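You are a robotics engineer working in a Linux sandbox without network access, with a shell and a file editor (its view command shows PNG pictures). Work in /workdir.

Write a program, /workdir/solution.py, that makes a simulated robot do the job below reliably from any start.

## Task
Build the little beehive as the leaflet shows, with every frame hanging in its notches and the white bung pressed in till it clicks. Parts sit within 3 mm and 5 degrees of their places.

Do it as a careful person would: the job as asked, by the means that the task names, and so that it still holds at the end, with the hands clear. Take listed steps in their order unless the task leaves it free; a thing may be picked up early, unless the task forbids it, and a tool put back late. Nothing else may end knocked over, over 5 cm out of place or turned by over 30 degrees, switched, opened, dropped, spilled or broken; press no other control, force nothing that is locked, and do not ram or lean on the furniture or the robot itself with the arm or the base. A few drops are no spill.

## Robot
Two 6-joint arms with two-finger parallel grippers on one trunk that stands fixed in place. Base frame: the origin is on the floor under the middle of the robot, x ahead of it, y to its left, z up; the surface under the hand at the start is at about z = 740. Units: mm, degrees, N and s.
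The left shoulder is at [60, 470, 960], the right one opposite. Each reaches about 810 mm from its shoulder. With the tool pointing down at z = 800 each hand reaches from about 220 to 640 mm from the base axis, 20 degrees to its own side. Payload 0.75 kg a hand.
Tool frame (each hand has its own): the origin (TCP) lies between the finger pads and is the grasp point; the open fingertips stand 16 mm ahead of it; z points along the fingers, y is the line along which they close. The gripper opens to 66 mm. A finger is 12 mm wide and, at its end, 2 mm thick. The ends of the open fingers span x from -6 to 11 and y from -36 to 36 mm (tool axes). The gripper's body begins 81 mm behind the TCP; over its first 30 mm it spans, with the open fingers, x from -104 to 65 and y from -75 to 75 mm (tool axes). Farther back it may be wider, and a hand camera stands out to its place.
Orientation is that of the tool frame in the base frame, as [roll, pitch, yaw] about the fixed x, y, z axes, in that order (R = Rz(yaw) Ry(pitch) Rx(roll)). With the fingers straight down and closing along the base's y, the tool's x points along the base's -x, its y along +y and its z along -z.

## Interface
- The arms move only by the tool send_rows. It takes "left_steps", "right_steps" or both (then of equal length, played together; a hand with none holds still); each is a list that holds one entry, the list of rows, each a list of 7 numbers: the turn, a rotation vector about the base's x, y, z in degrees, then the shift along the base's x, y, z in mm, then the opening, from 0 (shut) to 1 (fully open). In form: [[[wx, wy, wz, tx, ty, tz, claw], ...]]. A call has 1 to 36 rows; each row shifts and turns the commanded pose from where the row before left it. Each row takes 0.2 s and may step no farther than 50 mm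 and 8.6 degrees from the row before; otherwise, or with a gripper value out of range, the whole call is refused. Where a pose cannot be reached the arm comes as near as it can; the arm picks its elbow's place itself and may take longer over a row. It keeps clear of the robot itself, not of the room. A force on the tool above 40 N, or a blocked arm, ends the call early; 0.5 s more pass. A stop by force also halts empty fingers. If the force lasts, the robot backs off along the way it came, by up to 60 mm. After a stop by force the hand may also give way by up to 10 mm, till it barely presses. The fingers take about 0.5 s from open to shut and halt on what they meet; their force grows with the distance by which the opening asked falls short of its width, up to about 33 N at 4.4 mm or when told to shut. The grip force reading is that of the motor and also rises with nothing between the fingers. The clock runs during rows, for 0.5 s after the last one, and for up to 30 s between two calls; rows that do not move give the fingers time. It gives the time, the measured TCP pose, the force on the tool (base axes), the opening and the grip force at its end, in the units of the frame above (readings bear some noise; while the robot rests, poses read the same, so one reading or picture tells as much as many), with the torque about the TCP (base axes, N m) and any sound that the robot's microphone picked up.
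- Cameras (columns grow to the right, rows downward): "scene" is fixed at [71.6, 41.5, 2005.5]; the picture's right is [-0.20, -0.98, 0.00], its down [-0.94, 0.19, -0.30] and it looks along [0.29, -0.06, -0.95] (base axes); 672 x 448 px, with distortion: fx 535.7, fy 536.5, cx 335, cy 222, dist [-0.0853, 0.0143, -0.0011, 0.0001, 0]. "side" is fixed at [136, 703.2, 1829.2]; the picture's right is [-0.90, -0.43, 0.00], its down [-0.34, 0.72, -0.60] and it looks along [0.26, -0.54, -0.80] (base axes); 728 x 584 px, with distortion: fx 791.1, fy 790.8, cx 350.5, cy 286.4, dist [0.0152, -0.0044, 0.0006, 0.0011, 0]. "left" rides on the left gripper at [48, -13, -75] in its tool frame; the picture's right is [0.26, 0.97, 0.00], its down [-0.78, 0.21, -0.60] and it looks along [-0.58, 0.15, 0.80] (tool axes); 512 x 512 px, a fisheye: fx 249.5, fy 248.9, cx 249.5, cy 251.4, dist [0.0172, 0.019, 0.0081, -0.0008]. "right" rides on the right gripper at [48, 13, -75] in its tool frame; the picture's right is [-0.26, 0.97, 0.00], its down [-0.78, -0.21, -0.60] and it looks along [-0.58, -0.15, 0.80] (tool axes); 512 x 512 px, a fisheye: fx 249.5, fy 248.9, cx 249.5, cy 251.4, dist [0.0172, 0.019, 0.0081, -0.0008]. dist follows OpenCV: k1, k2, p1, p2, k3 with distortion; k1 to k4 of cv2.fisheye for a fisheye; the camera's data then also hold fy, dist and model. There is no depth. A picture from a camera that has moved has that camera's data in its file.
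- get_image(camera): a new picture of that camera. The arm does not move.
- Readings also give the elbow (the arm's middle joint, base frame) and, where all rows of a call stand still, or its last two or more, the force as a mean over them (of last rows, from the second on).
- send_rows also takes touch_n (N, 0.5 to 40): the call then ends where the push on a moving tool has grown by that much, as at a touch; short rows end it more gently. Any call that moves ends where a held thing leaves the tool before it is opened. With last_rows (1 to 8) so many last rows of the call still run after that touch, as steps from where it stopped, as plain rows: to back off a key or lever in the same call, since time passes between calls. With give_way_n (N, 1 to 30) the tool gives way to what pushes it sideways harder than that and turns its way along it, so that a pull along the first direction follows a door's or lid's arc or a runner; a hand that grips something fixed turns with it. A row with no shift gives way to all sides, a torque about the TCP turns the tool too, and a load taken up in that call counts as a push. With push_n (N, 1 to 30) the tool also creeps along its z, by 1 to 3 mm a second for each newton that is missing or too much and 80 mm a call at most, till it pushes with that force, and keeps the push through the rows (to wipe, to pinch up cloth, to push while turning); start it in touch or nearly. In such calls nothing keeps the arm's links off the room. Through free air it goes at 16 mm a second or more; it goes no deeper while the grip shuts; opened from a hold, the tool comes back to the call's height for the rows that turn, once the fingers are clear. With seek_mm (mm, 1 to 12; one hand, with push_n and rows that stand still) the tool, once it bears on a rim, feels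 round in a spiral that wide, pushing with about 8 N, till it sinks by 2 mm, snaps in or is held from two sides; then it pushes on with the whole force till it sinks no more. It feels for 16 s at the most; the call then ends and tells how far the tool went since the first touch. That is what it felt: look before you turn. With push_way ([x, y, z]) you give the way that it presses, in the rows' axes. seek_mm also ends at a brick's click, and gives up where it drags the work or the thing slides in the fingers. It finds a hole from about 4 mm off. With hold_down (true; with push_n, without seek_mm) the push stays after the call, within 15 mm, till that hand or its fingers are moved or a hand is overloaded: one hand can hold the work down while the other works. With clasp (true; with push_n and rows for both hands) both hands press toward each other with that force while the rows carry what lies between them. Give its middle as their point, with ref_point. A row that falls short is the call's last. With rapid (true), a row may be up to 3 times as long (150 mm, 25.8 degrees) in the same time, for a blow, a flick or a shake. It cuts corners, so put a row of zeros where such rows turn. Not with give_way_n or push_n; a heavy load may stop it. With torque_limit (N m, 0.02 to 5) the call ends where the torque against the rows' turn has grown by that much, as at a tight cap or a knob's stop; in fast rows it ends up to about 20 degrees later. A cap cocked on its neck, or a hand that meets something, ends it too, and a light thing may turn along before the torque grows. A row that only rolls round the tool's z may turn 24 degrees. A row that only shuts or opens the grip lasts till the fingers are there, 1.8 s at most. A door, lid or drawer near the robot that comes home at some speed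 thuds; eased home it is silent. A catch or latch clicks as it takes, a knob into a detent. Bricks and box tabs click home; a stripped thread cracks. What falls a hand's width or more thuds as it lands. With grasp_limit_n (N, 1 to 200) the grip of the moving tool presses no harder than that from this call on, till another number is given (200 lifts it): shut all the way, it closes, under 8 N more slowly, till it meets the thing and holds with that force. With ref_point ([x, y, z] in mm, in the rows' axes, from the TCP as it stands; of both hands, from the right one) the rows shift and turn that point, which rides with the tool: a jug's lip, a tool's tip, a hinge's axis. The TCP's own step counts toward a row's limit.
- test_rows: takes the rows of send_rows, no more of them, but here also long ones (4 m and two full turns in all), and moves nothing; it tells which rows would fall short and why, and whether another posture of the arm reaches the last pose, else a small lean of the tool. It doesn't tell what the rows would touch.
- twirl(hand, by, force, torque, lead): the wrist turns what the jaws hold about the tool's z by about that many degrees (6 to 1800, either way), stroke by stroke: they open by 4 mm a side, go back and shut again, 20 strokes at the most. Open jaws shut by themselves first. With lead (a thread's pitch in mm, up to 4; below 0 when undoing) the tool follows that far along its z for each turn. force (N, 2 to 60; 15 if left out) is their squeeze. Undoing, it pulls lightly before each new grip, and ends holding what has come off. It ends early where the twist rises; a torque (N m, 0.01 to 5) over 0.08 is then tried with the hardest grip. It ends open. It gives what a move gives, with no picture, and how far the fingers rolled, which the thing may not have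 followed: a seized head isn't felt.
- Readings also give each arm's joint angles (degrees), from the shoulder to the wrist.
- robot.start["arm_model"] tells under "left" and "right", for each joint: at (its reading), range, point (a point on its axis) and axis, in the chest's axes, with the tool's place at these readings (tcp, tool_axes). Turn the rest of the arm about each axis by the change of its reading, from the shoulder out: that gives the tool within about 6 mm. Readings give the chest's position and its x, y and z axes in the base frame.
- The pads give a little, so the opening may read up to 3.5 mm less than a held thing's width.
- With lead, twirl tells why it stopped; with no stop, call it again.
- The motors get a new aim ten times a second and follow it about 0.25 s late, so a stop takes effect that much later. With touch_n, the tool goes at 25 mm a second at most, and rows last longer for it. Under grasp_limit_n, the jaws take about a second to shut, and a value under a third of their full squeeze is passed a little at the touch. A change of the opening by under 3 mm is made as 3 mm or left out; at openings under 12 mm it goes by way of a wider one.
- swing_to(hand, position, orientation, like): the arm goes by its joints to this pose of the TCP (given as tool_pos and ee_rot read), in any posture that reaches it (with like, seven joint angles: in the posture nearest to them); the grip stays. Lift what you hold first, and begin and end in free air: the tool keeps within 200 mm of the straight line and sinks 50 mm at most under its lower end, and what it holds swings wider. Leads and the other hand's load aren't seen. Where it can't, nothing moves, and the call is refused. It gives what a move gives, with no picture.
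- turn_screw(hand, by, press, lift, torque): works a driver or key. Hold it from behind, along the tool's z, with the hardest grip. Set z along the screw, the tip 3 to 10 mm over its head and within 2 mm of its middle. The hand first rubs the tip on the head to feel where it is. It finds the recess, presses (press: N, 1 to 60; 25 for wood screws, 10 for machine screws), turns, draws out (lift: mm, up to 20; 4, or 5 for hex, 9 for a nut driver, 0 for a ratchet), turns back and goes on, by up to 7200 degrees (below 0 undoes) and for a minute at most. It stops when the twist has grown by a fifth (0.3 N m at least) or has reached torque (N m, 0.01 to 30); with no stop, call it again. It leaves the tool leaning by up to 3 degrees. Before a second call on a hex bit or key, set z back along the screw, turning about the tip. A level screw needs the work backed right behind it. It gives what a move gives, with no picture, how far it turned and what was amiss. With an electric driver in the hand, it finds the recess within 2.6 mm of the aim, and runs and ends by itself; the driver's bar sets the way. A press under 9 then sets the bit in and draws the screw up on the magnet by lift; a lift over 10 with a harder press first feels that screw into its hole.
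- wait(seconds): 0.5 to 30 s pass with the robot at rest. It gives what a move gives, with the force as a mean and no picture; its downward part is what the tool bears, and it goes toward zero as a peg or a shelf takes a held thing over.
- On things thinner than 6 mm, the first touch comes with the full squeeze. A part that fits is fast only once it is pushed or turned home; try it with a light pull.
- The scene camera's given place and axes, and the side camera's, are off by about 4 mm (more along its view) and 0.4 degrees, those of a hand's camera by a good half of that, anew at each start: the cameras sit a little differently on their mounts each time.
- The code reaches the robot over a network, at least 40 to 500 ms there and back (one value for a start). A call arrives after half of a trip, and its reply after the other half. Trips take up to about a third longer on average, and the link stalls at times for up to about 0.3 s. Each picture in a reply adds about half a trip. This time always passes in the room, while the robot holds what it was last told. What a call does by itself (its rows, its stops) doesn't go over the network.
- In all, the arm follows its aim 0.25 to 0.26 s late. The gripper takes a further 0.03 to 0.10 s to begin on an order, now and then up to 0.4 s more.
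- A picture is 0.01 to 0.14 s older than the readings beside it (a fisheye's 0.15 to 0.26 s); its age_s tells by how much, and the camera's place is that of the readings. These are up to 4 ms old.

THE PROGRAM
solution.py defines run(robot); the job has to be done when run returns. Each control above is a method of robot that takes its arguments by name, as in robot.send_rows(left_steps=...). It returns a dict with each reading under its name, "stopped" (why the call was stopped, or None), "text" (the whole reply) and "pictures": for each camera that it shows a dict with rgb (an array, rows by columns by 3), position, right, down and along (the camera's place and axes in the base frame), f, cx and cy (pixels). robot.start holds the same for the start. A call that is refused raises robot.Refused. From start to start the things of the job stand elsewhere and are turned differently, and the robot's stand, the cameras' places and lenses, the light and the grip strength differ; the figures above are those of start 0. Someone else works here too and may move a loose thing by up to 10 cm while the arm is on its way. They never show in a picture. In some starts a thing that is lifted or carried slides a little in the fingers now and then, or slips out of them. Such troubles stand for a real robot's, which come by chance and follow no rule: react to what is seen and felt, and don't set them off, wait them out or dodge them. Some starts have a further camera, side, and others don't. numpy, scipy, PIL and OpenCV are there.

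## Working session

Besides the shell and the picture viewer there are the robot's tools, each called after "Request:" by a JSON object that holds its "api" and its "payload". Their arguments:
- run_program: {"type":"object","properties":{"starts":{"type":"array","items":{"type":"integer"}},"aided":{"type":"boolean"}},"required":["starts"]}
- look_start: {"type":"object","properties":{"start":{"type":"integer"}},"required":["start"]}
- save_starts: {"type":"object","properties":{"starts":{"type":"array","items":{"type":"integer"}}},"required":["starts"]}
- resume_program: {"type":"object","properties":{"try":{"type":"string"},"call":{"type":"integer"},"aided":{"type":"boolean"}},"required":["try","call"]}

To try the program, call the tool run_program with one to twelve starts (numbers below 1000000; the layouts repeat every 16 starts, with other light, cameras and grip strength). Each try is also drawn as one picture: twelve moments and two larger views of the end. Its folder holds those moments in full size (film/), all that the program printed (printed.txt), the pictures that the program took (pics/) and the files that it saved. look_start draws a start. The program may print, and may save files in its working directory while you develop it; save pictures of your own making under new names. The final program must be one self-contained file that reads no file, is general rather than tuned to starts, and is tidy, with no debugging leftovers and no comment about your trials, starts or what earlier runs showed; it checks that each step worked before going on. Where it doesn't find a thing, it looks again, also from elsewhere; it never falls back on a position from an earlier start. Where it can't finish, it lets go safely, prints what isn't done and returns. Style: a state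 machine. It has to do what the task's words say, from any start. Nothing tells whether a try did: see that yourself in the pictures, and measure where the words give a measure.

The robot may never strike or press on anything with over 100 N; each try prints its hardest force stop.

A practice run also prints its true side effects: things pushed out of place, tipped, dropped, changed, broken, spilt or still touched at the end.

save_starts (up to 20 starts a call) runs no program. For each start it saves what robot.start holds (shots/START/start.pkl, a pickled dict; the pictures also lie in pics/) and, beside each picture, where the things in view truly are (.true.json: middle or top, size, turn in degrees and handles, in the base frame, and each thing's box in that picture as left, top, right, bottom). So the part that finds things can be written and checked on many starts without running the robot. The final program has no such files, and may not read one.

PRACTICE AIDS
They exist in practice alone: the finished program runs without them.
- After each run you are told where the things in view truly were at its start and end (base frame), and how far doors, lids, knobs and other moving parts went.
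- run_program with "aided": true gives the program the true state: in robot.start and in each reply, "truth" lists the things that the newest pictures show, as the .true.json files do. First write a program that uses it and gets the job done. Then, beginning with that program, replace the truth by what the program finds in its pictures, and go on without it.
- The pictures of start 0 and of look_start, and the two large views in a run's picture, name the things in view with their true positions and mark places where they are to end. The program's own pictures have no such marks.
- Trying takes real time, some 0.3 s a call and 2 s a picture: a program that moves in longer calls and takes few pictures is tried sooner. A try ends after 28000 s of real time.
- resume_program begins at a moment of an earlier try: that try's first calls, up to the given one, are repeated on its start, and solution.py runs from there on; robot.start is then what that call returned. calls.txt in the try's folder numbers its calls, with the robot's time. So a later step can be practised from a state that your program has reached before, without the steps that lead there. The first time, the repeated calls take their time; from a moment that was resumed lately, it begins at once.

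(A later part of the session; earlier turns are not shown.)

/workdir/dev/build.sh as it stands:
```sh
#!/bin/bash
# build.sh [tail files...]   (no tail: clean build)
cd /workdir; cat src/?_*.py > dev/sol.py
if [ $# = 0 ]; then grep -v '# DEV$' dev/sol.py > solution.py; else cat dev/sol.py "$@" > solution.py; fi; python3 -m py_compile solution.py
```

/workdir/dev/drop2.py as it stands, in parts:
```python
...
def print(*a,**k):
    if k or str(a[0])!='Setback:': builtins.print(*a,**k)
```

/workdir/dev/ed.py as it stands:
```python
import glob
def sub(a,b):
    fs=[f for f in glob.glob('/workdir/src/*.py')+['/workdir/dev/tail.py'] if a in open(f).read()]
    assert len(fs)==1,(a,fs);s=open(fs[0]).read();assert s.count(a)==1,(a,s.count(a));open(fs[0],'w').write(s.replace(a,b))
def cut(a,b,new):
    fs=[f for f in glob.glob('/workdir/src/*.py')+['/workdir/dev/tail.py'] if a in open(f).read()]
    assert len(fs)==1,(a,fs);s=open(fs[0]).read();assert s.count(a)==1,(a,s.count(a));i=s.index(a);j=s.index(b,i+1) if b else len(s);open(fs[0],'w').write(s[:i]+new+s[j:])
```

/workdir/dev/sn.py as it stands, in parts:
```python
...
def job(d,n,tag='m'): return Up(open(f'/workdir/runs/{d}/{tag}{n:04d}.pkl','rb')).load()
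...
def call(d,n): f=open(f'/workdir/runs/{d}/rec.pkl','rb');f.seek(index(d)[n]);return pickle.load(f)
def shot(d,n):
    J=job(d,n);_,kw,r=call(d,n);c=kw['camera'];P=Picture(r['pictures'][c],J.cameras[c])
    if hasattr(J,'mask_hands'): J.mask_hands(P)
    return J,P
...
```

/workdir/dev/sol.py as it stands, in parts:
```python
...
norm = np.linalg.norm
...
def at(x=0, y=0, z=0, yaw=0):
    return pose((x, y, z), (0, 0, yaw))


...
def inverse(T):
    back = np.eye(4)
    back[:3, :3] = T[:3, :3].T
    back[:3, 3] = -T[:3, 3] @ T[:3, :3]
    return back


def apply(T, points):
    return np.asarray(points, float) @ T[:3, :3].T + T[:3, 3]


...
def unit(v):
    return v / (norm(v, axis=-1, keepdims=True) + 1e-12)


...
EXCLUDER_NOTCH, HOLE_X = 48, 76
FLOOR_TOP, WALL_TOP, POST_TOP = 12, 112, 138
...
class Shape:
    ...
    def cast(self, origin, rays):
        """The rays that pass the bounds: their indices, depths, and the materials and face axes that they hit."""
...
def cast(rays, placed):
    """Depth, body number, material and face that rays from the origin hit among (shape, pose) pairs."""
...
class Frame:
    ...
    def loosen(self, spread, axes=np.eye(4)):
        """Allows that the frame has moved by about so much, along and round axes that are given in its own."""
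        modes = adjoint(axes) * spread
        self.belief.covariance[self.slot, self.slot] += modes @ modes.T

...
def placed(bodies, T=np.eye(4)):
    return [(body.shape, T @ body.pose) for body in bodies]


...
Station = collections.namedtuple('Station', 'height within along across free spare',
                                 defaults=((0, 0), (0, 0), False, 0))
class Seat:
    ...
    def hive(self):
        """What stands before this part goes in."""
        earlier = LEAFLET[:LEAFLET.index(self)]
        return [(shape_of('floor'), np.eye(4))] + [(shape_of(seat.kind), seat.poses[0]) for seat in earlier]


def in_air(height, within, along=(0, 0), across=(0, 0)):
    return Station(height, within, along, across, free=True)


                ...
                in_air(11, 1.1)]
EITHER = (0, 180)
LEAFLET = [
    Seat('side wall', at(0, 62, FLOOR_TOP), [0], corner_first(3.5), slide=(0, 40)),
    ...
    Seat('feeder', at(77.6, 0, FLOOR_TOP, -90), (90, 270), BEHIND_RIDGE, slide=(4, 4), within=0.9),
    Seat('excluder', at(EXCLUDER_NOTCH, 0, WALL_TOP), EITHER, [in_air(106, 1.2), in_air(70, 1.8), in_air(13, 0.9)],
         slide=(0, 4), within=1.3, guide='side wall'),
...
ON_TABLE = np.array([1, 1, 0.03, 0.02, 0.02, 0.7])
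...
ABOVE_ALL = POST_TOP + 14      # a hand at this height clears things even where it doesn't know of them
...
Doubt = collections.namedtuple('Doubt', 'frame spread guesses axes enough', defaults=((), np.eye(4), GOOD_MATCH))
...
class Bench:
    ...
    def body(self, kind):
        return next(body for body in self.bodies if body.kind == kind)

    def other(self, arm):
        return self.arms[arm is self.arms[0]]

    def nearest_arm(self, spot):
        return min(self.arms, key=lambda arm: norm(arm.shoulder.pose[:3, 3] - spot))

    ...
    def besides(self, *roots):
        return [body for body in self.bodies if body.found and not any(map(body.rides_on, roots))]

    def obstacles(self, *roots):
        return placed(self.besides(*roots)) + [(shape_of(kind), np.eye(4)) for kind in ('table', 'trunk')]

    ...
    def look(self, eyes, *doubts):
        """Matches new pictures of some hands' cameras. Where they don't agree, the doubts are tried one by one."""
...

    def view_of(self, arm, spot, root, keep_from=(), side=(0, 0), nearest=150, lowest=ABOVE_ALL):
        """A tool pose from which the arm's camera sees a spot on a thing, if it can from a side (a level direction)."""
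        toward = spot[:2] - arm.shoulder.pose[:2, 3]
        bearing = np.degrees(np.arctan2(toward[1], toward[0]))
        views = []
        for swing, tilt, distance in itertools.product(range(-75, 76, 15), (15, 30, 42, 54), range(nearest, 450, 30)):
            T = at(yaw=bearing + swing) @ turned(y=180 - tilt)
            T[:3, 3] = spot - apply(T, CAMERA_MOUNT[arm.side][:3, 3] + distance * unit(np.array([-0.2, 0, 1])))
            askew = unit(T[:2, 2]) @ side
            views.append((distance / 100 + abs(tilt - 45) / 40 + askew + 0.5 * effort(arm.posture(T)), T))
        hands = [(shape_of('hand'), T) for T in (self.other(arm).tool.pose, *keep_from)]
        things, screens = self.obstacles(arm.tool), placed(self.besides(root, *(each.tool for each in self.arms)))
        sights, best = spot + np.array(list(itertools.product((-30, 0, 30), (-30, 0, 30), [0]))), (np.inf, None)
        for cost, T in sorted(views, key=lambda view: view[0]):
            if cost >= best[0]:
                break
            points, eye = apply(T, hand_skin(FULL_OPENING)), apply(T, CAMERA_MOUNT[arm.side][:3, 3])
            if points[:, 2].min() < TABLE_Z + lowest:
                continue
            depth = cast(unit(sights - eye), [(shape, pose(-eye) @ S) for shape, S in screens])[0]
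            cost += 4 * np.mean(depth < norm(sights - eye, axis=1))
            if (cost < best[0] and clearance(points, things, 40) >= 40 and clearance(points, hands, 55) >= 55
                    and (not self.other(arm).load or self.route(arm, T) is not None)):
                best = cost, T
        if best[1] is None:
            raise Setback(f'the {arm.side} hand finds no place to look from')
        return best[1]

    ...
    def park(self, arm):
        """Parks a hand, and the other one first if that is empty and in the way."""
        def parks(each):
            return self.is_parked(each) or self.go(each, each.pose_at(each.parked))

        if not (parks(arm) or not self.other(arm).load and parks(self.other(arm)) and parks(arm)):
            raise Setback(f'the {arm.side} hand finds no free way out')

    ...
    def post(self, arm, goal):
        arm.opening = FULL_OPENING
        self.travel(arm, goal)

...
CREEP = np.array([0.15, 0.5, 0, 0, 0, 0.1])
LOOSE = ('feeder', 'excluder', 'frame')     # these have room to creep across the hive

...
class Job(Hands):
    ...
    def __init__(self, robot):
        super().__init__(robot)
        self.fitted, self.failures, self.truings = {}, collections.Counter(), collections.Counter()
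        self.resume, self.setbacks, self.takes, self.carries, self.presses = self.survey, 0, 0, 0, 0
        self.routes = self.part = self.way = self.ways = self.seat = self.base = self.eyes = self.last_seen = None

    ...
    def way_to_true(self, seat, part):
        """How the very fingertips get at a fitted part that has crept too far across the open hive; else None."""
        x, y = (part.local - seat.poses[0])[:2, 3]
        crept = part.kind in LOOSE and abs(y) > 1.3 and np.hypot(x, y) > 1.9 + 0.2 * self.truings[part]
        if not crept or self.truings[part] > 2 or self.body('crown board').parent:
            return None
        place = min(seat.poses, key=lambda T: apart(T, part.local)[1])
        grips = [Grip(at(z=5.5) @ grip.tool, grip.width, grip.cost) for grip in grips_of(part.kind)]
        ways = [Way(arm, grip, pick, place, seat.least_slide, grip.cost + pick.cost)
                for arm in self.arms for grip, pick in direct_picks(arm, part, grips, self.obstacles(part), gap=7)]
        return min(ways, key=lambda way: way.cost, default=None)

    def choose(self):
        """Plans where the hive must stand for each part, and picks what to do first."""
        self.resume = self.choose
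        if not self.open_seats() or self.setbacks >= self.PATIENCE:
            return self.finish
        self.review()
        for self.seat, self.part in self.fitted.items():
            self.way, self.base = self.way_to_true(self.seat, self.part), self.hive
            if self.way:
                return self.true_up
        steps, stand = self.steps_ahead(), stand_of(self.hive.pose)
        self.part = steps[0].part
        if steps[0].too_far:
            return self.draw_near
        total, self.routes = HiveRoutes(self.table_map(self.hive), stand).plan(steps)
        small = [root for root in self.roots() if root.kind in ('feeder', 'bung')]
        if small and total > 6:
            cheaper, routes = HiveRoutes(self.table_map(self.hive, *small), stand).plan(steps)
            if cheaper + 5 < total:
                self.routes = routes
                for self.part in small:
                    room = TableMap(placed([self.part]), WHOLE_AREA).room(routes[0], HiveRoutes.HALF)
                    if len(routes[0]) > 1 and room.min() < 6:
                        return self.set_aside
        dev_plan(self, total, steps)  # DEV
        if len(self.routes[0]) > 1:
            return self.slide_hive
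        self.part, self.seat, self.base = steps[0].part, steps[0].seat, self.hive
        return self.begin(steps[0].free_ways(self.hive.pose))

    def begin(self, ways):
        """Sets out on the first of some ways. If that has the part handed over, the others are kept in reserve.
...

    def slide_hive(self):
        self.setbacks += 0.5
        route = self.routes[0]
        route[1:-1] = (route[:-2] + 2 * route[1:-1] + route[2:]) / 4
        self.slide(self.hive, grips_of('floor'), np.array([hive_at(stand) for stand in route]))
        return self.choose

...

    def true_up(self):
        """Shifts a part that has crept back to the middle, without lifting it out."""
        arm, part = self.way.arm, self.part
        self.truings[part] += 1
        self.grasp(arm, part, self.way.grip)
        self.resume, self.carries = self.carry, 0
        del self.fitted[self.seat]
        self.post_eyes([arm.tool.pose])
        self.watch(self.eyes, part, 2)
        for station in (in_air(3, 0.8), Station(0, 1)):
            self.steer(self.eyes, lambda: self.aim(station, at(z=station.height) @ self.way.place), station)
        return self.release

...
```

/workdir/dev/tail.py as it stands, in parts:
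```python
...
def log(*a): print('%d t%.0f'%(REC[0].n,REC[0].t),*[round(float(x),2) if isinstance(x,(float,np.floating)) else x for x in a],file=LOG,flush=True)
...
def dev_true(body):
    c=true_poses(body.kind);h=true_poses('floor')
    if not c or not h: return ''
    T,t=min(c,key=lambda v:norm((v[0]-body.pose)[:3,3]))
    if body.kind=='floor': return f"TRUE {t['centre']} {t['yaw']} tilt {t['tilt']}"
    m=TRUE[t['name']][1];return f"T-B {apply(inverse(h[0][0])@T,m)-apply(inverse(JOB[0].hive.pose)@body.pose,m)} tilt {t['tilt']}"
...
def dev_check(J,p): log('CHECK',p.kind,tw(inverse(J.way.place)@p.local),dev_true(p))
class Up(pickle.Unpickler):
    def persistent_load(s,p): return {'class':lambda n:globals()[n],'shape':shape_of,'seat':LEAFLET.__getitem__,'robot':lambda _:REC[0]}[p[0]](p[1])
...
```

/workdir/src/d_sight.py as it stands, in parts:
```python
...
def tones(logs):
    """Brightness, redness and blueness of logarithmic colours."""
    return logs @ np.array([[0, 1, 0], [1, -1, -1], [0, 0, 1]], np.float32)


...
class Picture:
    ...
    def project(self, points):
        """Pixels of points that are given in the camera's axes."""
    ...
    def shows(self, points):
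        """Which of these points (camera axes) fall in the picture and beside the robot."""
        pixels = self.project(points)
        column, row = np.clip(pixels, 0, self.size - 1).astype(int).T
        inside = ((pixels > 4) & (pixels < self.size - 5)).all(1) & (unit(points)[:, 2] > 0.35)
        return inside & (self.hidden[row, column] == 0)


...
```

```bash
cd /workdir/dev; export OMP_NUM_THREADS=1 OPENBLAS_NUM_THREADS=1; python3 - <<'E'
from ed import *
sub("""nearest=150, lowest=ABOVE_ALL):""","""nearest=150, lowest=ABOVE_ALL, slant=45):""")
sub("abs(tilt - 45) / 40 + askew","abs(tilt - slant) / 40 + askew")
sub("self.obstacles(part), gap=7)]","self.obstacles(part), gap=6)]")
sub("""        self.routes = self.part = self.way =""","""        self.looked_in = False
        self.routes = self.part = self.way =""")
sub("""        self.part, self.seat, self.base = steps[0].part, steps[0].seat, self.hive
""","""        self.part, self.seat, self.base = steps[0].part, steps[0].seat, self.hive
        if self.part.kind == 'crown board' and not self.part.parent and not self.looked_in:
            return self.look_in
""")
sub("""    def slide_hive(self):
        self.setbacks += 0.5
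""","""    def slide_hive(self):
        self.setbacks, self.looked_in = self.setbacks + 0.5, False
""")
sub("""        self.truings[part] += 1
""","""        self.truings[part], self.looked_in = self.truings[part] + 1, False
""")
sub('''    def true_up(self):
''','''    def look_in(self):
        """Before the hive is closed, measures from above whether a jolt has shifted any of the loose parts."""
        self.looked_in, doubts = True, [Doubt(self.hive, 4 * ON_TABLE)]
        for part in self.fitted.values():
            if part.kind in LOOSE:
                part.loosen(JOLT if part.kind == 'feeder' else 2 * CREEP)
                doubts.append(Doubt(part, JOLT / 2, [at(y=-2.5), at(y=2.5)]))
        for x, nearest in ((-30, 150), (HOLE_X, 170), (HOLE_X, 130)):
            spot = apply(self.hive.pose, (x, 0, WALL_TOP))
            arm = self.nearest_arm(spot)
            self.park(self.other(arm))
            self.post(arm, self.view_of(arm, spot, self.hive, nearest=nearest, slant=15))
            self.look([arm], *doubts)
            dev_loose(self)  # DEV
        return self.choose

    def true_up(self):
''')
sub("LOOSE = ('feeder'","JOLT = np.array([1, 2, 0, 0, 0, 1])\nLOOSE = ('feeder'")
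sub("class Up(pickle","def dev_loose(J): log('LOOSE',*['%s%s%.1f'%(p.kind[:2],p.local[:2,3]-s.poses[0][:2,3],p.match) for s,p in J.fitted.items() if p.kind in LOOSE],dev_true(J.body('feeder')))\nclass Up(pickle")
E
./build.sh dev/tail.py; printf '052_start26/choose0734\nJ.looked_in=False;J.truings.clear();dev_loose(J);Job.take=lambda s:None\n' > resume.txt; sed -n '733,735p' ../runs/052_start26/calls.txt; awk '$1==734' ../runs/052_start26/log.txt | cut -c1-100; cat drop2.py | head -30; grep -h RESUMED ../runs/05*/log.txt
```

```text
733 1338.8 s get_image
734 1339.1 s get_image
735 1339.8 s get_image
734 t1338   look left.7 right.6 lea.7 roo.8 rac.8 sid.7 sid.8 end.2 ent.9 cra.8 fra.5 fra.7 fra.5 fr
734 t1338 CHECK frame [ 0.5 -0.4  0.4  0.1  0.0  1.1] T-B [-0.2  0.4 -0.9] tilt 0
734 t1338 == choose frame 

# ---- parts let go on the way, the job goes on
DROP_P={'side wall':.0,'end wall':.0,'entrance wall':.0,'gate':.5,'feeder':.5,'excluder':.5,'frame':.25,'crown board':.4,'bung':.6,'roof':.4}
STOP[0]=60;G=[None];DONE=set()
def carry(J,_c=Job.carry):
    if G[0] is None: G[0]=np.random.default_rng(int(abs(J.cameras['scene'].local[0,3])*1e4))
    arm,part=J.way.arm,J.part
    if id(part) in DONE or getattr(part,'dropped',0) or G[0].random()>DROP_P[part.kind]: DONE.add(id(part));return _c(J)
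    part.dropped=1
    def cut(rows):
        del arm.send;k=int(G[0].integers(4,max(min(len(rows)-3,17),5)))
        rows=[[*map(float,r),0. if n<k else min(arm.width+10,66)/66] for n,r in enumerate(rows)][:k+3]
        arm.note(arm.robot.send_rows(**{arm.side+'_steps':[rows]}));arm.note(arm.robot.send_rows(**{arm.side+'_steps':[[[0.]*7]*3]}));arm.swing(arm.joints.reading)
        log('DROP',part.kind,k);raise Setback('let go on purpose')
    def travel(a,goal):
        del J.travel;arm.send=cut
        try: J.travel(a,goal)
        finally: arm.__dict__.pop('send',None)
    def watch(*a):
        del J.watch;r=J.watch(*a);J.travel=travel;return r
    J.watch=watch
    try: return _c(J)
    finally: J.__dict__.pop('travel',None);J.__dict__.pop('watch',None)
Job.carry=carry
import builtins
def print(*a,**k):
    if k or str(a[0])!='Setback:': builtins.print(*a,**k)
695 t0 RESUMED 050_start290/choose0695
635 t0 RESUMED 047_start3/choose0635
635 t0 RESUMED 047_start3/choose0635
635 t0 RESUMED 047_start3/choose0635
```

Request:
{"api": "resume_program", "payload": {"try": "052_start26", "call": 734, "aided": true}}

```text
start 26: the program ran to its end; ended at 1339 s after 0 calls; force stops 0; side effects: none; picture: runs/058_start26/film.png
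truly, at the start (base frame, mm): hive floor middle [565.0, 0.0, 809.0], turned -112.0 degrees; notched side wall middle [597.0, 335.0, 798.0], turned -78.0 degrees; notched side wall middle [647.0, 346.0, 798.0], turned -78.0 degrees; end wall middle [559.0, 258.0, 798.0], turned -78.0 degrees; entrance wall middle [528.0, 390.0, 798.0], turned -78.0 degrees; wax frame middle [360.0, 446.0, 808.0], turned -78.0 degrees; wax frame middle [369.0, 403.0, 808.0], turned -78.0 degrees; wax frame middle [378.0, 360.0, 808.0], turned -78.0 degrees; wax frame middle [388.0, 317.0, 808.0], turned -78.0 degrees; queen excluder middle [397.0, 274.0, 802.0], turned -78.0 degrees; candy feeder middle [363.0, -122.0, 782.0], turned 69.0 degrees; entrance gate middle [363.0, 114.0, 770.0], turned -105.0 degrees; crown board middle [401.0, -416.0, 751.0], turned 87.0 degrees; hive roof middle [586.0, -324.0, 768.0], turned -89.0 degrees; feed hole bung middle [400.0, -198.0, 750.0], turned -97.0 degrees; small parts block middle [366.0, 85.0, 753.0], turned -105.0 degrees
truly, at the end (base frame, mm): hive floor middle [425.0, -71.0, 809.0], turned -171.0 degrees; notched side wall middle [416.0, -135.0, 802.0], turned -171.0 degrees; notched side wall middle [395.0, -13.0, 802.0], turned -171.0 degrees; end wall middle [300.0, -91.0, 802.0], turned -81.0 degrees; entrance wall middle [515.0, -56.0, 802.0], turned 99.0 degrees; wax frame middle [482.0, -62.0, 809.0], turned -170.0 degrees; wax frame middle [450.0, -67.0, 809.0], turned -170.0 degrees; wax frame middle [415.0, -73.0, 809.0], turned -170.0 degrees; wax frame middle [382.0, -79.0, 809.0], turned -170.0 degrees; queen excluder middle [358.0, -82.0, 803.0], turned -170.0 degrees; candy feeder middle [331.0, -89.0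, 794.0], turned 10.0 degrees; entrance gate middle [528.0, -53.0, 778.0], turned 99.0 degrees; crown board middle [401.0, -416.0, 751.0], turned 87.0 degrees; hive roof middle [586.0, -324.0, 768.0], turned -89.0 degrees; feed hole bung middle [400.0, -198.0, 750.0], turned -97.0 degrees; small parts block middle [365.0, 85.0, 753.0], turned -105.0 degrees
```

```bash
cd /workdir/runs; grep -v "  look" 058*/log.txt | sed 's/  */ /g' | cut -c1-200
```

```text
734 t0 RESUMED 052_start26/choose0734
734 t0 Traceback (most recent call last):
 File "solution.py", line 2883, in run
 try: resumed(robot).run()
 ~~~~~~~^^^^^^^
 File "solution.py", line 2877, in resumed
 log('RESUMED',f);exec(open('/workdir/dev/resume.txt').read().partition('\n')[2])
 ~~~~^^^^^^^^^^^^^^^^^^^^^^^^^^^^^^^^^^^^^^^^^^^^^^^^^^^^^^^^^^^
 File "<string>", line 1, in <module>
 File "solution.py", line 2867, in dev_loose
 def dev_loose(J): log('LOOSE',*['%s%s%.1f'%(p.kind[:2],p.local[:2,3]-s.poses[0][:2,3],p.match) for s,p in J.fitted.items() if p.kind in LOOSE],dev_true(J.body('feeder')))
 ~~~~~~~~^^^^^^^^^^^^^^^^^^
 File "solution.py", line 2827, in dev_true
 m=TRUE[t['name']][1];return f"T-B {apply(inverse(h[0][0])@T,m)-apply(inverse(JOB[0].hive.pose)@body.pose,m)} tilt {t['tilt']}"
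 ^^^^^^^^^^^
AttributeError: 'int' object has no attribute 'hive'

734 t0 END cpu 1.06
```

```bash
cd /workdir/dev; printf '052_start26/choose0734\nJOB[0]=J;J.looked_in=False;J.truings=collections.Counter();dev_loose(J);Job.take=lambda s:None\n' > resume.txt
```

```text
(no output)
```

Request:
{"api": "resume_program", "payload": {"try": "052_start26", "call": 734, "aided": true}}

```text
start 26: the program ran to its end; ended at 1436 s after 55 calls; force stops 0; side effects: none; picture: runs/059_start26/film.png
truly, at the start (base frame, mm): hive floor middle [565.0, 0.0, 809.0], turned -112.0 degrees; notched side wall middle [597.0, 335.0, 798.0], turned -78.0 degrees; notched side wall middle [647.0, 346.0, 798.0], turned -78.0 degrees; end wall middle [559.0, 258.0, 798.0], turned -78.0 degrees; entrance wall middle [528.0, 390.0, 798.0], turned -78.0 degrees; wax frame middle [360.0, 446.0, 808.0], turned -78.0 degrees; wax frame middle [369.0, 403.0, 808.0], turned -78.0 degrees; wax frame middle [378.0, 360.0, 808.0], turned -78.0 degrees; wax frame middle [388.0, 317.0, 808.0], turned -78.0 degrees; queen excluder middle [397.0, 274.0, 802.0], turned -78.0 degrees; candy feeder middle [363.0, -122.0, 782.0], turned 69.0 degrees; entrance gate middle [363.0, 114.0, 770.0], turned -105.0 degrees; crown board middle [401.0, -416.0, 751.0], turned 87.0 degrees; hive roof middle [586.0, -324.0, 768.0], turned -89.0 degrees; feed hole bung middle [400.0, -198.0, 750.0], turned -97.0 degrees; small parts block middle [366.0, 85.0, 753.0], turned -105.0 degrees
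truly, at the end (base frame, mm): hive floor middle [425.0, -71.0, 809.0], turned -171.0 degrees; notched side wall middle [416.0, -135.0, 802.0], turned -171.0 degrees; notched side wall middle [395.0, -13.0, 802.0], turned -171.0 degrees; end wall middle [300.0, -91.0, 802.0], turned -81.0 degrees; entrance wall middle [515.0, -56.0, 802.0], turned 99.0 degrees; wax frame middle [482.0, -62.0, 809.0], turned -170.0 degrees; wax frame middle [450.0, -67.0, 809.0], turned -170.0 degrees; wax frame middle [415.0, -73.0, 809.0], turned -170.0 degrees; wax frame middle [382.0, -79.0, 809.0], turned -170.0 degrees; queen excluder middle [358.0, -82.0, 803.0], turned -170.0 degrees; candy feeder middle [328.0, -87.0, 794.0], turned 9.0 degrees; entrance gate middle [528.0, -53.0, 778.0], turned 99.0 degrees; crown board middle [401.0, -416.0, 751.0], turned 87.0 degrees; hive roof middle [586.0, -324.0, 768.0], turned -89.0 degrees; small parts block middle [365.0, 85.0, 753.0], turned -105.0 degrees; frame cradle middle [376.0, 359.0, 791.0], turned -79.0 degrees
Not fitted: crown board, bung, roof
```

```bash
cd /workdir/runs; grep -v "  look" 059*/log.txt | sed 's/  */ /g' | cut -c1-200
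```

```text
734 t0 RESUMED 052_start26/choose0734
734 t0 LOOSE ex[ 0.5 -0.2]0.4 fr[-0.0 0.3]0.5 fe[ 0.4 -0.4]0.2 fr[ 0.3 -0.1]0.7 fr[-0.5 0.0]0.5 fr[ 0.5 -0.4]0.5 T-B [-2.4 3.7 -0.1] tilt 0
734 t0 == survey frame 
734 t0 == choose frame 
735 t0 plan 0 [ 417.6 -65.5 -170.7] 
735 t0 == look_in crown board 
738 t1355 LOOSE ex[ 0.4 -0.3]0.5 fr[-0.1 0.3]0.3 fe[-1.0 2.4]0.8 fr[0.1 0.0]0.5 fr[-0.6 0.2]0.8 fr[ 0.5 -0.6]0.9 T-B [-1.0 0.8 -0.1] tilt 0
740 t1360 LOOSE ex[ 0.4 -0.1]0.6 fr[-0.1 0.6]0.9 fe[-1.1 2.6]0.5 fr[0.1 0.0]0.8 fr[-0.7 0.3]0.8 fr[ 0.5 -0.6]0.7 T-B [-0.8 0.7 -0.2] tilt 0
742 t1363 LOOSE ex[ 0.3 -0.1]0.6 fr[-0.1 0.7]0.9 fe[-1.3 2.6]0.6 fr[0.1 0.1]0.9 fr[-0.7 0.3]0.8 fr[ 0.5 -0.6]0.7 T-B [-0.7 0.6 -0.2] tilt 0
742 t1363 == choose crown board 
743 t1363 == true_up feeder 
762 t1396 steer z3 miss [ 0.4 0.5 0.1 -0.2 0.0 0.0] hand [ 0.2 0.7 -0.1] Fz -2.6 T-B [-0.0 0.4 -0.1] tilt 0
765 t1399 steer z0 miss [ 1.6 1.7 2.1 0.3 -0.4 -0.3] hand [ 0.1 0.7 -0.3] Fz 0.4 T-B [ 0.7 0.4 -1.1] tilt 1
768 t1402 steer z0 miss [ 1.2 0.9 0.2 0.2 -0.3 0.2] hand [-0.1 0.9 -0.5] Fz 3.7 T-B [ 1.5 0.4 -0.2] tilt 0
771 t1404 steer z0 miss [ 2.4 1.0 1.1 0.3 -2.2 0.2] hand [ 1.0 -0.0 -2.3] Fz 3.3 T-B [ 1.3 0.4 -1.0] tilt 0
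774 t1408 steer z0 miss [1.3 0.6 1.3 0.2 0.4 0.3] hand [ 0.4 0.2 -1.6] Fz 3.2 T-B [ 1.2 0.2 -1.3] tilt 1
774 t1408 == release feeder 
777 t1414 == check feeder 
780 t1416 CHECK feeder [-0.7 0.0 -0.7 0.1 0.9 0.2] T-B [0.6 0.6 0.7] tilt 0
780 t1416 == choose feeder 
781 t1416 plan 0 [ 417.4 -65.5 -170.8] 
781 t1416 == look_in crown board 
784 t1427 LOOSE ex[ 0.1 -0.2]0.5 fr[-0.3 0.7]0.3 fr[-0.3 0.1]0.5 fr[-0.9 0.0]0.8 fr[ 0.2 -0.4]0.8 fe[1.2 0.2]0.7 T-B [-0.0 0.5 0.5] tilt 0
786 t1432 LOOSE ex[0.1 0.0]0.7 fr[-0.3 0.8]0.9 fr[-0.3 0.2]0.8 fr[-0.9 0.1]0.9 fr[ 0.1 -0.4]0.8 fe[1.3 0.2]0.6 T-B [-0.0 0.5 0.4] tilt 0
788 t1435 LOOSE ex[0.1 0.1]0.6 fr[-0.3 0.8]0.9 fr[-0.3 0.2]0.8 fr[-0.9 0.1]0.9 fr[ 0.1 -0.4]0.7 fe[1.3 0.3]0.6 T-B [-0.0 0.5 0.2] tilt 0
788 t1435 == choose crown board 
789 t1435 plan 0 [ 417.4 -65.4 -170.8] 
789 t1435 == <lambda> crown board 
789 t1435 END cpu 11.71
```

```bash
cd /workdir/dev; python3 - <<'E'
from ed import *
sub("for station in (in_air(3, 0.8), Station(0, 1)):","for station in [in_air(3, 0.8), Station(0, 1)][:1 if self.seat.least_slide else 2]:")
E
cd /workdir/runs/057_start311; ls pics | grep png | sort -n | awk -F_ '$1>520 && $1<1130' | tr '\n' ' ' | sed 's/\.png//g;s/_scene/S/g;s/_side/D/g;s/_left/L/g;s/_right/R/g' | sed -E 's/([0-9]+)R [0-9]+L/\1B/g'; echo; grep swing calls.txt | tr '\n' ' '
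```

```text
522B 524S 526R 531R 534R 547S 548D 550R 553R 555R 556S 558R 564R 567R 572B 576B 579B 584B 588B 591B 595B 601R 602S 605L 614L 618L 623L 628B 634B 640B 646B 652B 659L 660L 665B 671B 675B 681B 684B 687B 690B 693B 702L 703S 707L 716L 722L 727L 731B 737B 743B 749B 755B 761B 767B 770B 777B 783B 786B 792B 795B 802L 803L 807B 811B 818B 822B 828B 833B 838B 842B 846B 852B 855B 858B 861B 864B 867B 870B 873B 876B 880B 883B 887B 890B 893B 896B 899B 913L 914S 916R 924B 929B 932B 938B 942B 945B 951R 952S 955L 959L 965S 968R 975R 979R 984R 985S 987L 996S 998L 1001L 1010L 1015S 1017L 1020L 1028L 1033L 1043L 1044S 1047L 1052L 1055L 1057L 1061B 1064B 1070B 1073B 1077B 1083B 1089B 1095B 1100B 1104B 1111L 1114B 1120B 1123B 1126B 
1 2.4 s swing_to 2 5.0 s swing_to 499 925.8 s swing_to 853 1567.8 s swing_to 986 1847.5 s swing_to 1432 2722.6 s swing_to 
```

```bash
cd /workdir/runs/057_start311/pics; python3 -c "
import cv2,numpy as np
n=['628_right','640_right','646_right','652_right','743_right','755_right','777_right','795_right','887_right','893_right','899_right','913_left']
im=[cv2.putText(cv2.resize(cv2.imread(x+'.png')[0:340,86:426][::-1,::-1],(380,380),interpolation=cv2.INTER_CUBIC),x,(5,20),0,.7,(0,255,0),2) for x in n]
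cv2.imwrite('/workdir/dev/v311.png',np.vstack([np.hstack(im[i:i+4]) for i in (0,4,8)]))"; sed -n '845,856p' ../calls.txt | tr '\n' ';'
```

```text
845 1555.6 s send_rows;846 1555.9 s get_image;847 1556.3 s get_image;848 1560.1 s send_rows;849 1561.4 s send_rows;850 1562.6 s send_rows;851 1564.1 s send_rows;852 1566.8 s send_rows;853 1567.8 s swing_to;854 1568.7 s send_rows;855 1570.0 s send_rows;856 1572.8 s send_rows;
```

View /workdir/dev/v311.png

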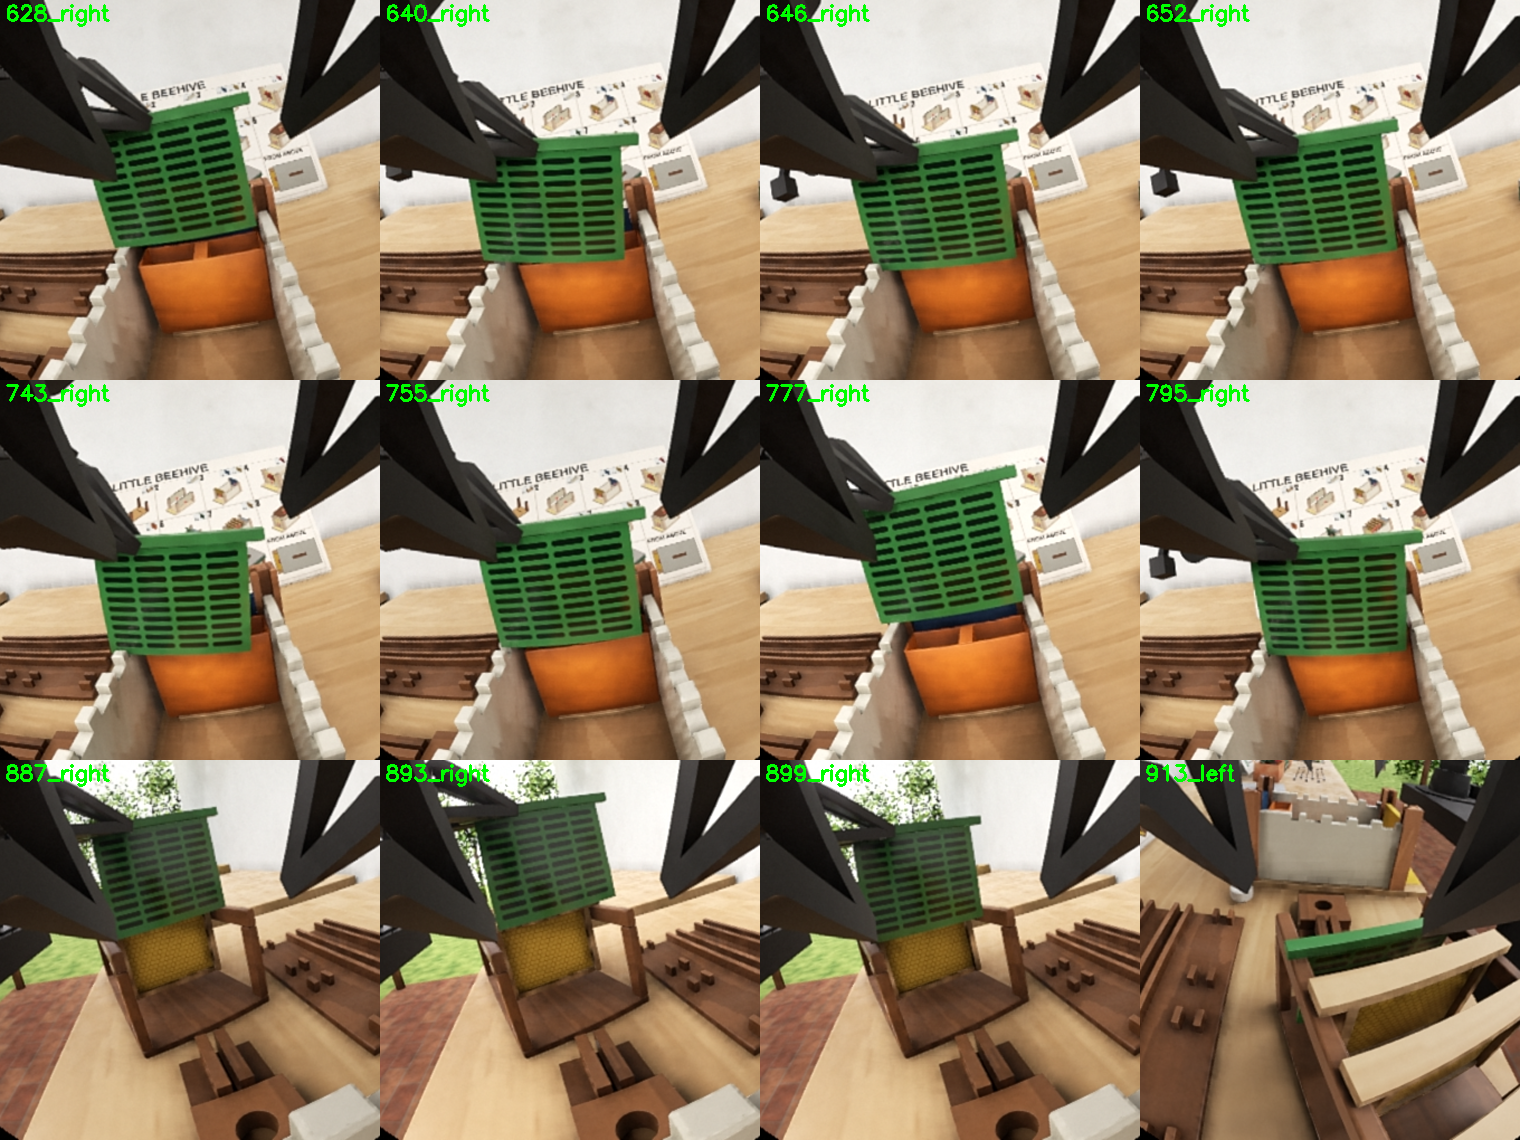

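```bash
cd /workdir/runs; for f in 043*/log.txt 050*/log.txt 052*/log.txt; do awk -v F=${f:9:3} '/== /{on=($4=="insert"&&$5=="excluder"); if($4=="take"&&$5=="excluder"){s=$0;sub(/.*tilt/,"",s);sub(/lean.*cost/,"",s);printf "\n%s %s%s:",F,substr($6,1,1),s}} on&&/steer/{gsub(/[][]/," ");printf " %s(%s,%s|%s)",$4,$7,$8,$15}' $f; done | sed 's/ z13.*//' | cut -c1-230
```

```text
264 l 30  0.1: z106(0.1,1.1|0.0) z70(-0.1,0.3|-0.0)
266 l 30  0.1: z106(0.1,0.2|0.0) z70(-0.5,0.8|-0.1)
267 l 40  0.3:
267 l 50  0.4: z106(-0.1,-0.4|0.3) z70(-0.0,1.7|0.1) z70(0.3,-0.5|-0.1)
268 l 50  0.4: z106(-0.5,-3.8|0.2) z70(-0.4,-1.2|0.2)
269 l 30  0.1: z106(-0.4,0.7|-0.0) z70(-0.3,-0.6|0.1)
270 l 40  0.3: z106(0.2,-0.5|-0.5) z70(0.1,-0.9|-0.7)
271 l 30  0.1: z106(-0.2,2.1|0.0) z106(-0.2,0.1|0.3) z70(0.3,-0.9|0.1)
272 l 50  0.4: z106(-0.4,-0.2|-0.5) z106(-0.5,0.1|-0.5) z70(-0.6,-1.8|-0.7)
273 l 50  0.5: z106(-0.1,-1.8|0.4) z70(0.3,0.3|0.1)
274 l 50  0.5: z106(0.1,0.5|-0.3) z70(-0.1,1.0|0.1)
276 l 30  0.1: z106(-0.5,-0.9|-0.3) z70(-0.1,0.8|-0.6)
289 l 40  0.3: z106(-0.2,-1.0|-0.2) z70(0.5,-2.1|-0.4)
290 l 40  0.3: z106(0.4,0.6|-0.0) z70(-0.4,-1.6|-0.4)
291 l 30  0.1: z106(0.4,-0.9|0.3) z70(-0.5,0.8|0.1)
292 l 30  0.1: z106(0.3,-0.1|0.3) z70(-0.4,1.5|-0.0)
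293 l 40  0.5:
293 l 50  0.5: z106(0.2,-1.5|-0.2) z70(0.1,-5.2|0.6)
294 l 20  0.0: z106(-0.0,-1.5|-0.2) z70(0.3,-0.5|0.2)
295 l 50  0.7: z106(-0.4,0.2|9.1) z70(2.9,-6.4|11.5) z70(0.2,-0.6|11.2)
296 l 30  0.2: z106(0.1,1.7|-0.3) z106(0.0,-0.1|-0.3) z70(0.1,-0.8|-0.4)
297 l 40  0.2: z106(-0.2,-1.9|-0.2) z70(0.2,-1.7|0.1)
298 l 30  0.1: z106(-0.1,1.1|0.3) z70(0.3,-0.6|0.2)
299 l 40  0.3: z106(0.7,1.0|0.0) z70(0.2,-0.1|-0.1)
300 l 40  0.5: z106(0.1,-1.0|1.0) z70(-0.8,-0.4|0.8)
19/ l 30  0.1: z106(0.2,-0.5|0.0) z70(0.3,-0.2|-0.3)
20/ l 30  0.1: z106(0.1,-1.2|0.2) z70(0.5,0.6|-0.0)
22/ l 20  0.0: z105(0.2,0.3|-0.7) z69(0.2,-1.3|-0.5) z12(0.1,-0.9|-0.3) z-1(0.7,0.2|0.0)
24/ l 30  0.1: z106(0.5,2.0|-0.2) z106(-0.0,0.1|-0.3) z70(-0.0,1.0|-0.4)
26/ l 30  0.1: z106(-0.4,0.3|0.4) z70(0.1,-0.2|0.3)
27/ l 40  0.4: z106(-0.6,-0.1|-0.0) z70(0.3,-2.0|-0.2)
```

```bash
cd /workdir/dev; export OMP_NUM_THREADS=1 OPENBLAS_NUM_THREADS=1; python3 - <<'E'
from ed import *
sub("""EITHER = (0, 180)
""","""# The excluder's plate goes between the side walls corner first too; it leans round its top bar.
BETWEEN_WALLS = [in_air(112, 1.8, (7, 6)), in_air(88, 1.8, (8, 6)), in_air(87, 1.5, (11.7, 6)), in_air(70, 2, (4, 2)),
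                 in_air(48, 2.5), in_air(13, 0.9)]
EITHER = (0, 180)
""")
sub("at(EXCLUDER_NOTCH, 0, WALL_TOP), EITHER, [in_air(106, 1.2), in_air(70, 1.8), in_air(13, 0.9)],","at(EXCLUDER_NOTCH, 0, WALL_TOP, -90), (90, 270), BETWEEN_WALLS,")
E
./build.sh dev/tail.py; grep -H "TRACE feeder 0\.[5-9]\|pick_up feeder\|hold_out feeder\|TROUBLE.*feeder" ../runs/04[4-9]*/log.txt ../runs/05[2-6]*/log.txt | sed 's/..\/runs\///;s/\/log.txt//;s/  */ /g' | cut -c1-170
```

```text
046_start9:488 t912 TRACE feeder 0.78 [398.5 -78.1 920.6] z [-0.0 -0.0 1.0] yaw -172 tilt 1 [([391.0, -83.0, 920.0], 7.0, 0)]
046_start9:490 t928 TRACE feeder 0.8 [398.5 -78.0 920.5] z [-0.0 -0.0 1.0] yaw -173 tilt 1 [([391.0, -83.0, 920.0], 7.0, 0)]
053_start35:507 t1092 TRACE feeder 0.84 [ 395.4 -219.8 756.3] z [-1.0 -0.2 -0.0] yaw -163 tilt 90 [([386.0, -222.0, 757.0], -172.0, 90)]
053_start35:509 t1112 TRACE feeder 0.86 [ 395.7 -219.1 756.5] z [1.0 0.2 0.0] yaw 8 tilt 90 [([386.0, -222.0, 757.0], -172.0, 90)]
053_start35:510 t1112 TROUBLE no hand can bring the feeder to its place
053_start35:514 t1145 TROUBLE no hand can bring the feeder to its place
053_start47:426 t819 TRACE feeder 0.79 [ 388.4 -251.0 761.1] z [ 0.8 -0.5 0.0] yaw -45 tilt 90 [([380.0, -253.0, 763.0], 73.0, 90)]
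053_start47:428 t834 TRACE feeder 0.83 [ 388.2 -250.7 761.8] z [-0.8 0.5 0.0] yaw -167 tilt 89 [([380.0, -253.0, 763.0], 73.0, 90)]
053_start47:454 t908 == pick_up feeder 
053_start47:464 t937 TROUBLE the feeder is not where it was
053_start47:476 t971 TRACE feeder 0.77 [ 394.9 -253.9 761.5] z [ 0.8 -0.6 0.0] yaw 40 tilt 90 [([386.0, -256.0, 763.0], 62.0, 90)]
053_start47:478 t988 TRACE feeder 0.79 [ 394.7 -253.9 762.1] z [-0.8 0.6 0.0] yaw 118 tilt 89 [([386.0, -256.0, 763.0], 62.0, 90)]
053_start47:478 t988 == pick_up feeder 
053_start47:480 t1017 TROUBLE the feeder is not where it was
053_start47:492 t1050 TRACE feeder 0.8 [ 395.0 -254.0 761.5] z [ 0.8 -0.6 0.0] yaw -148 tilt 90 [([386.0, -256.0, 763.0], 62.0, 90)]
053_start47:494 t1067 TRACE feeder 0.84 [ 394.9 -253.9 761.4] z [ 0.8 -0.6 0.0] yaw -155 tilt 90 [([386.0, -256.0, 763.0], 62.0, 90)]
```

```bash
cd /workdir/dev; export OMP_NUM_THREADS=1 OPENBLAS_NUM_THREADS=1; grep -n "class Clues" -A6 ../src/e_find.py; grep -n "def settle" -A32 ../src/e_find.py; grep -n "def tones" -A5 ../src/d_sight.py; awk '$1>=494 && $1<=522' ../runs/053_start47/log.txt | grep -v "  look" | cut -c1-150; cat > ov2.py <<'E'
from sn import *
def mott(J,P,f,z):
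    eye=inverse(P.camera.pose);patch=np.array(list(itertools.product(range(-9,10,3),range(-45,46,3),[z])));p=apply(eye@f.pose,patch)
    cos=-unit(p.mean(0))@(eye@f.pose)[:3,2]*np.sign(z-42)
    if cos<.1: return ''
    ok=P.shows(p)&(cast(unit(p),placed(J.besides(f),eye))[0]>norm(p,axis=1))
    if ok.sum()<10: return 'hidden'
    logs=cv2.remap(P.logs,np.float32(P.project(p[ok]))[None],None,cv2.INTER_LINEAR)
    return 'z%d cos %.2f vis %.1f d %.0f std %.3f'%(z,cos,ok.mean(),norm(p[0]),norm(tones(logs).std(1)*(1,3,3)))
for d,e in (('053_start35',509),('053_start47',428),('053_start47',478),('053_start47',494)):
    T=job(d,e,'choose').body('feeder').pose;print(d,e,T[:3,2])
    for n in range(e-9,e):
        if call(d,n+1)[0]!='get_image': continue
        J,P=shot(d,n+1);f=J.body('feeder');f.local=T;print('  ',n+1,P.fisheye,mott(J,P,f,0),mott(J,P,f,84))
E
python3 ov2.py
```

```text
140:class Clues:
141-    """What each pixel of a picture says about a missing part, against what the known things would show there."""
142-
143-    def __init__(self, picture, known, table):
144-        self.picture, self.eye, bins = picture, picture.camera.pose, colour_bin(picture.logs)
145-        picture.camera = Camera(picture.camera.belief, None, self.eye, (0.3, 0.3, 0.3, 0.1, 0.1, 0.1))     # stays here
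146-        self.rays = picture.rays(np.indices(bins.shape)[::-1].reshape(2, -1).T)
275:    def settle(self):
276-        """Puts the part where it most likely is, and gives how well its edges match there."""
277-        part, centre, poses = self.part, self.part.shape.centre, self.by_colour()
278-        self.top_score = max(self.colour_score(poses[0]), 0.02)
279-        stand, slot = part.home
280-        best = self.best_fit([part.pose, stand.pose @ slot if stand else slot, *poses])
281-        flips = [best[2] @ centre @ turned(*turn) @ inverse(centre) for turn in 180 * np.eye(3)]
282-        _, match, T = self.best_fit([*flips, flat(best[2] @ centre, TABLE_Z)], best)
283-        part.put(None, T, np.zeros(6))
284-        part.loosen(part.shape.tumble, centre)
285-        return match
8:def tones(logs):
9-    """Brightness, redness and blueness of logarithmic colours."""
10-    return logs @ np.array([[0, 1, 0], [1, -1, -1], [0, 0, 1]], np.float32)
11-
12-
13-def colour_bin(logs):
494 t1067 TRACE feeder 0.84 [ 394.9 -253.9  761.4] z [ 0.8 -0.6  0.0] yaw -155 tilt 90 [([386.0, -256.0, 763.0], 62.0, 90)]
494 t1067 == draw_near feeder 
494 t1067 == set_aside feeder 
494 t1067 == take feeder right grip [ 5.4 -0.0 93.0] tilt 58 lean 0 slide 0 cost 2.4
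508 t1112 == carry feeder 
511 t1120 == insert feeder 
513 t1123   steer z20 miss [-0.0  0.9  0.7  0.2  0.0 -0.1] hand [-0.2  1.0  0.6] Fz 0.7 T-B [ 0.8 -1.2  0.9] tilt 1
515 t1126   steer z-0 miss [ 0.6 -0.5 -0.8 -0.1 -0.3  0.1] hand [-0.3  0.9  0.6] Fz 1.0 T-B [ 1.7 -1.3  0.6] tilt 1
515 t1126 == release feeder 
518 t1131 == check feeder 
520 t1133 CHECK feeder [ 1.3 -0.7 -0.0 -0.0  0.0 -0.9] T-B [ 2.1 -1.4 -0.2] tilt 0
520 t1133 == choose feeder 
521 t1133 plan 4 [498.8 -48.7  31.9] fee->(429,-49,17)
521 t1133 == slide_hive feeder 
053_start35 509 [1.0 0.2 0.0]
   501 False z0 cos 0.16 vis 1.0 d 1126 std 0.169 
   502 False z0 cos 0.13 vis 1.0 d 1565 std 0.256 
   504 True  
   507 True z0 cos 0.27 vis 1.0 d 266 std 0.495 
   509 True z0 cos 0.47 vis 1.0 d 235 std 0.451 
053_start47 428 [-0.8  0.5  0.0]
   420 False  
   421 False  z84 cos 0.15 vis 1.0 d 1279 std 0.153
   423 True z0 cos 0.53 vis 1.0 d 302 std 0.467 
   426 True  z84 cos 0.56 vis 1.0 d 245 std 0.206
   428 True  Traceback (most recent call last):
  File "/workdir/dev/ov2.py", line 11, in <module>
    T=job(d,e,'choose').body('feeder').pose;print(d,e,T[:3,2])
      ~~~^^^^^^^^^^^^^^
  File "/workdir/dev/sn.py", line 7, in job
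    def job(d,n,tag='m'): return Up(open(f'/workdir/runs/{d}/{tag}{n:04d}.pkl','rb')).load()
                                    ~~~~^^^^^^^^^^^^^^^^^^^^^^^^^^^^^^^^^^^^^^^^^^^^
FileNotFoundError: [Errno 2] No such file or directory: '/workdir/runs/053_start47/choose0478.pkl'
```

```bash
cd /workdir/dev; export OMP_NUM_THREADS=1 OPENBLAS_NUM_THREADS=1; sed -i "s/(('053_start35',509),('053_start47',428),('053_start47',478),('053_start47',494))/(('053_start35',509),('053_start47',428),('053_start47',478),('053_start47',494))/;s/T=job(d,e,'choose')/T=job(d,e,{478:'pick_up',494:'take'}.get(e,'choose'))/;s/return 'z%d cos %.2f vis %.1f d %.0f std %.3f'%(\(.*\))$/return 'z%d cos %.2f vis %.1f d %.0f std %.3f'%(\1)+str(100*tones(logs).std(1))+str(np.exp(logs).min(1)-25)/" ov2.py; python3 ov2.py | grep -v False | grep "cos\|start"; sed -n 252,274p ../src/e_find.py
```

```text
053_start35 509 [1.0 0.2 0.0]
   507 True z0 cos 0.27 vis 1.0 d 266 std 0.495[[16.4  7.7 13.5]][[145.0  52.9   6.1]] 
   509 True z0 cos 0.47 vis 1.0 d 235 std 0.451[[19.2  7.2 11.5]][[111.0  38.5   5.1]] 
053_start47 428 [-0.8  0.5  0.0]
   423 True z0 cos 0.53 vis 1.0 d 302 std 0.467[[26.4  3.4 12.4]][[22.7  4.6  0.1]] 
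   426 True  z84 cos 0.56 vis 1.0 d 245 std 0.206[[12.8  3.7  4.0]][[135.6  60.8  16.1]]
053_start47 478 [-0.8  0.6  0.0]
   473 True z0 cos 0.48 vis 1.0 d 261 std 0.379[[23.7  2.9  9.4]][[30.8  5.8  0.3]] 
   476 True  z84 cos 0.68 vis 1.0 d 232 std 0.165[[10.6  2.4  3.5]][[133.0  59.9  18.7]]
053_start47 494 [ 0.8 -0.6  0.0]
   489 True  z84 cos 0.56 vis 1.0 d 312 std 0.461[[25.9  3.6 12.2]][[23.4  3.9  0.1]]
   492 True z0 cos 0.73 vis 1.0 d 283 std 0.174[[12.0  2.6  3.3]][[125.5  55.7  16.0]] 
        views = [clues for clues in self.clues if clues.picture.fisheye]
        T, freedom = (T, shape.tumble) if propped else (self.tipped(T), shape.tumble * ON_TABLE)
        for spread in (6, 3, 2):
            part.belief.restore(saved)
            part.put(None, T, 0.3 * shape.tumble)
            part.loosen(spread * freedom, shape.centre @ pose(turn=-turn_of(T)))
            count = matched = 0
            for view in self.rng.permutation(views):
                Sighting(view.picture, [part, *near]).match_bodies(self.rng)
                count, matched = count + part.shown, matched + part.shown * part.match
            T = part.local
        edges = (matched - 0.55 * count - sum(view.stray_edges(part) for view in views)) / shape.size
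        colours = min(self.colour_score(T) / self.top_score, 0.7)
        gap = abs(clearance(apply(T, skin(part.kind)), placed(near), 8 * propped))
        likely = 0.05 * (T[2, 2] + np.cos(np.radians(apart(self.last, T)[1])) - max(gap, 1.5 * propped))
        part.belief.restore(saved)
        dev_weigh(self, T, colours + likely, edges, count, matched)  # DEV
        return edges + colours + likely, matched / (count + 10), T

    def best_fit(self, poses, *rivals):
        fits = itertools.starmap(self.fit, itertools.product(poses, (False, True)))
        return max(*fits, *rivals, key=lambda fit: fit[0])
```

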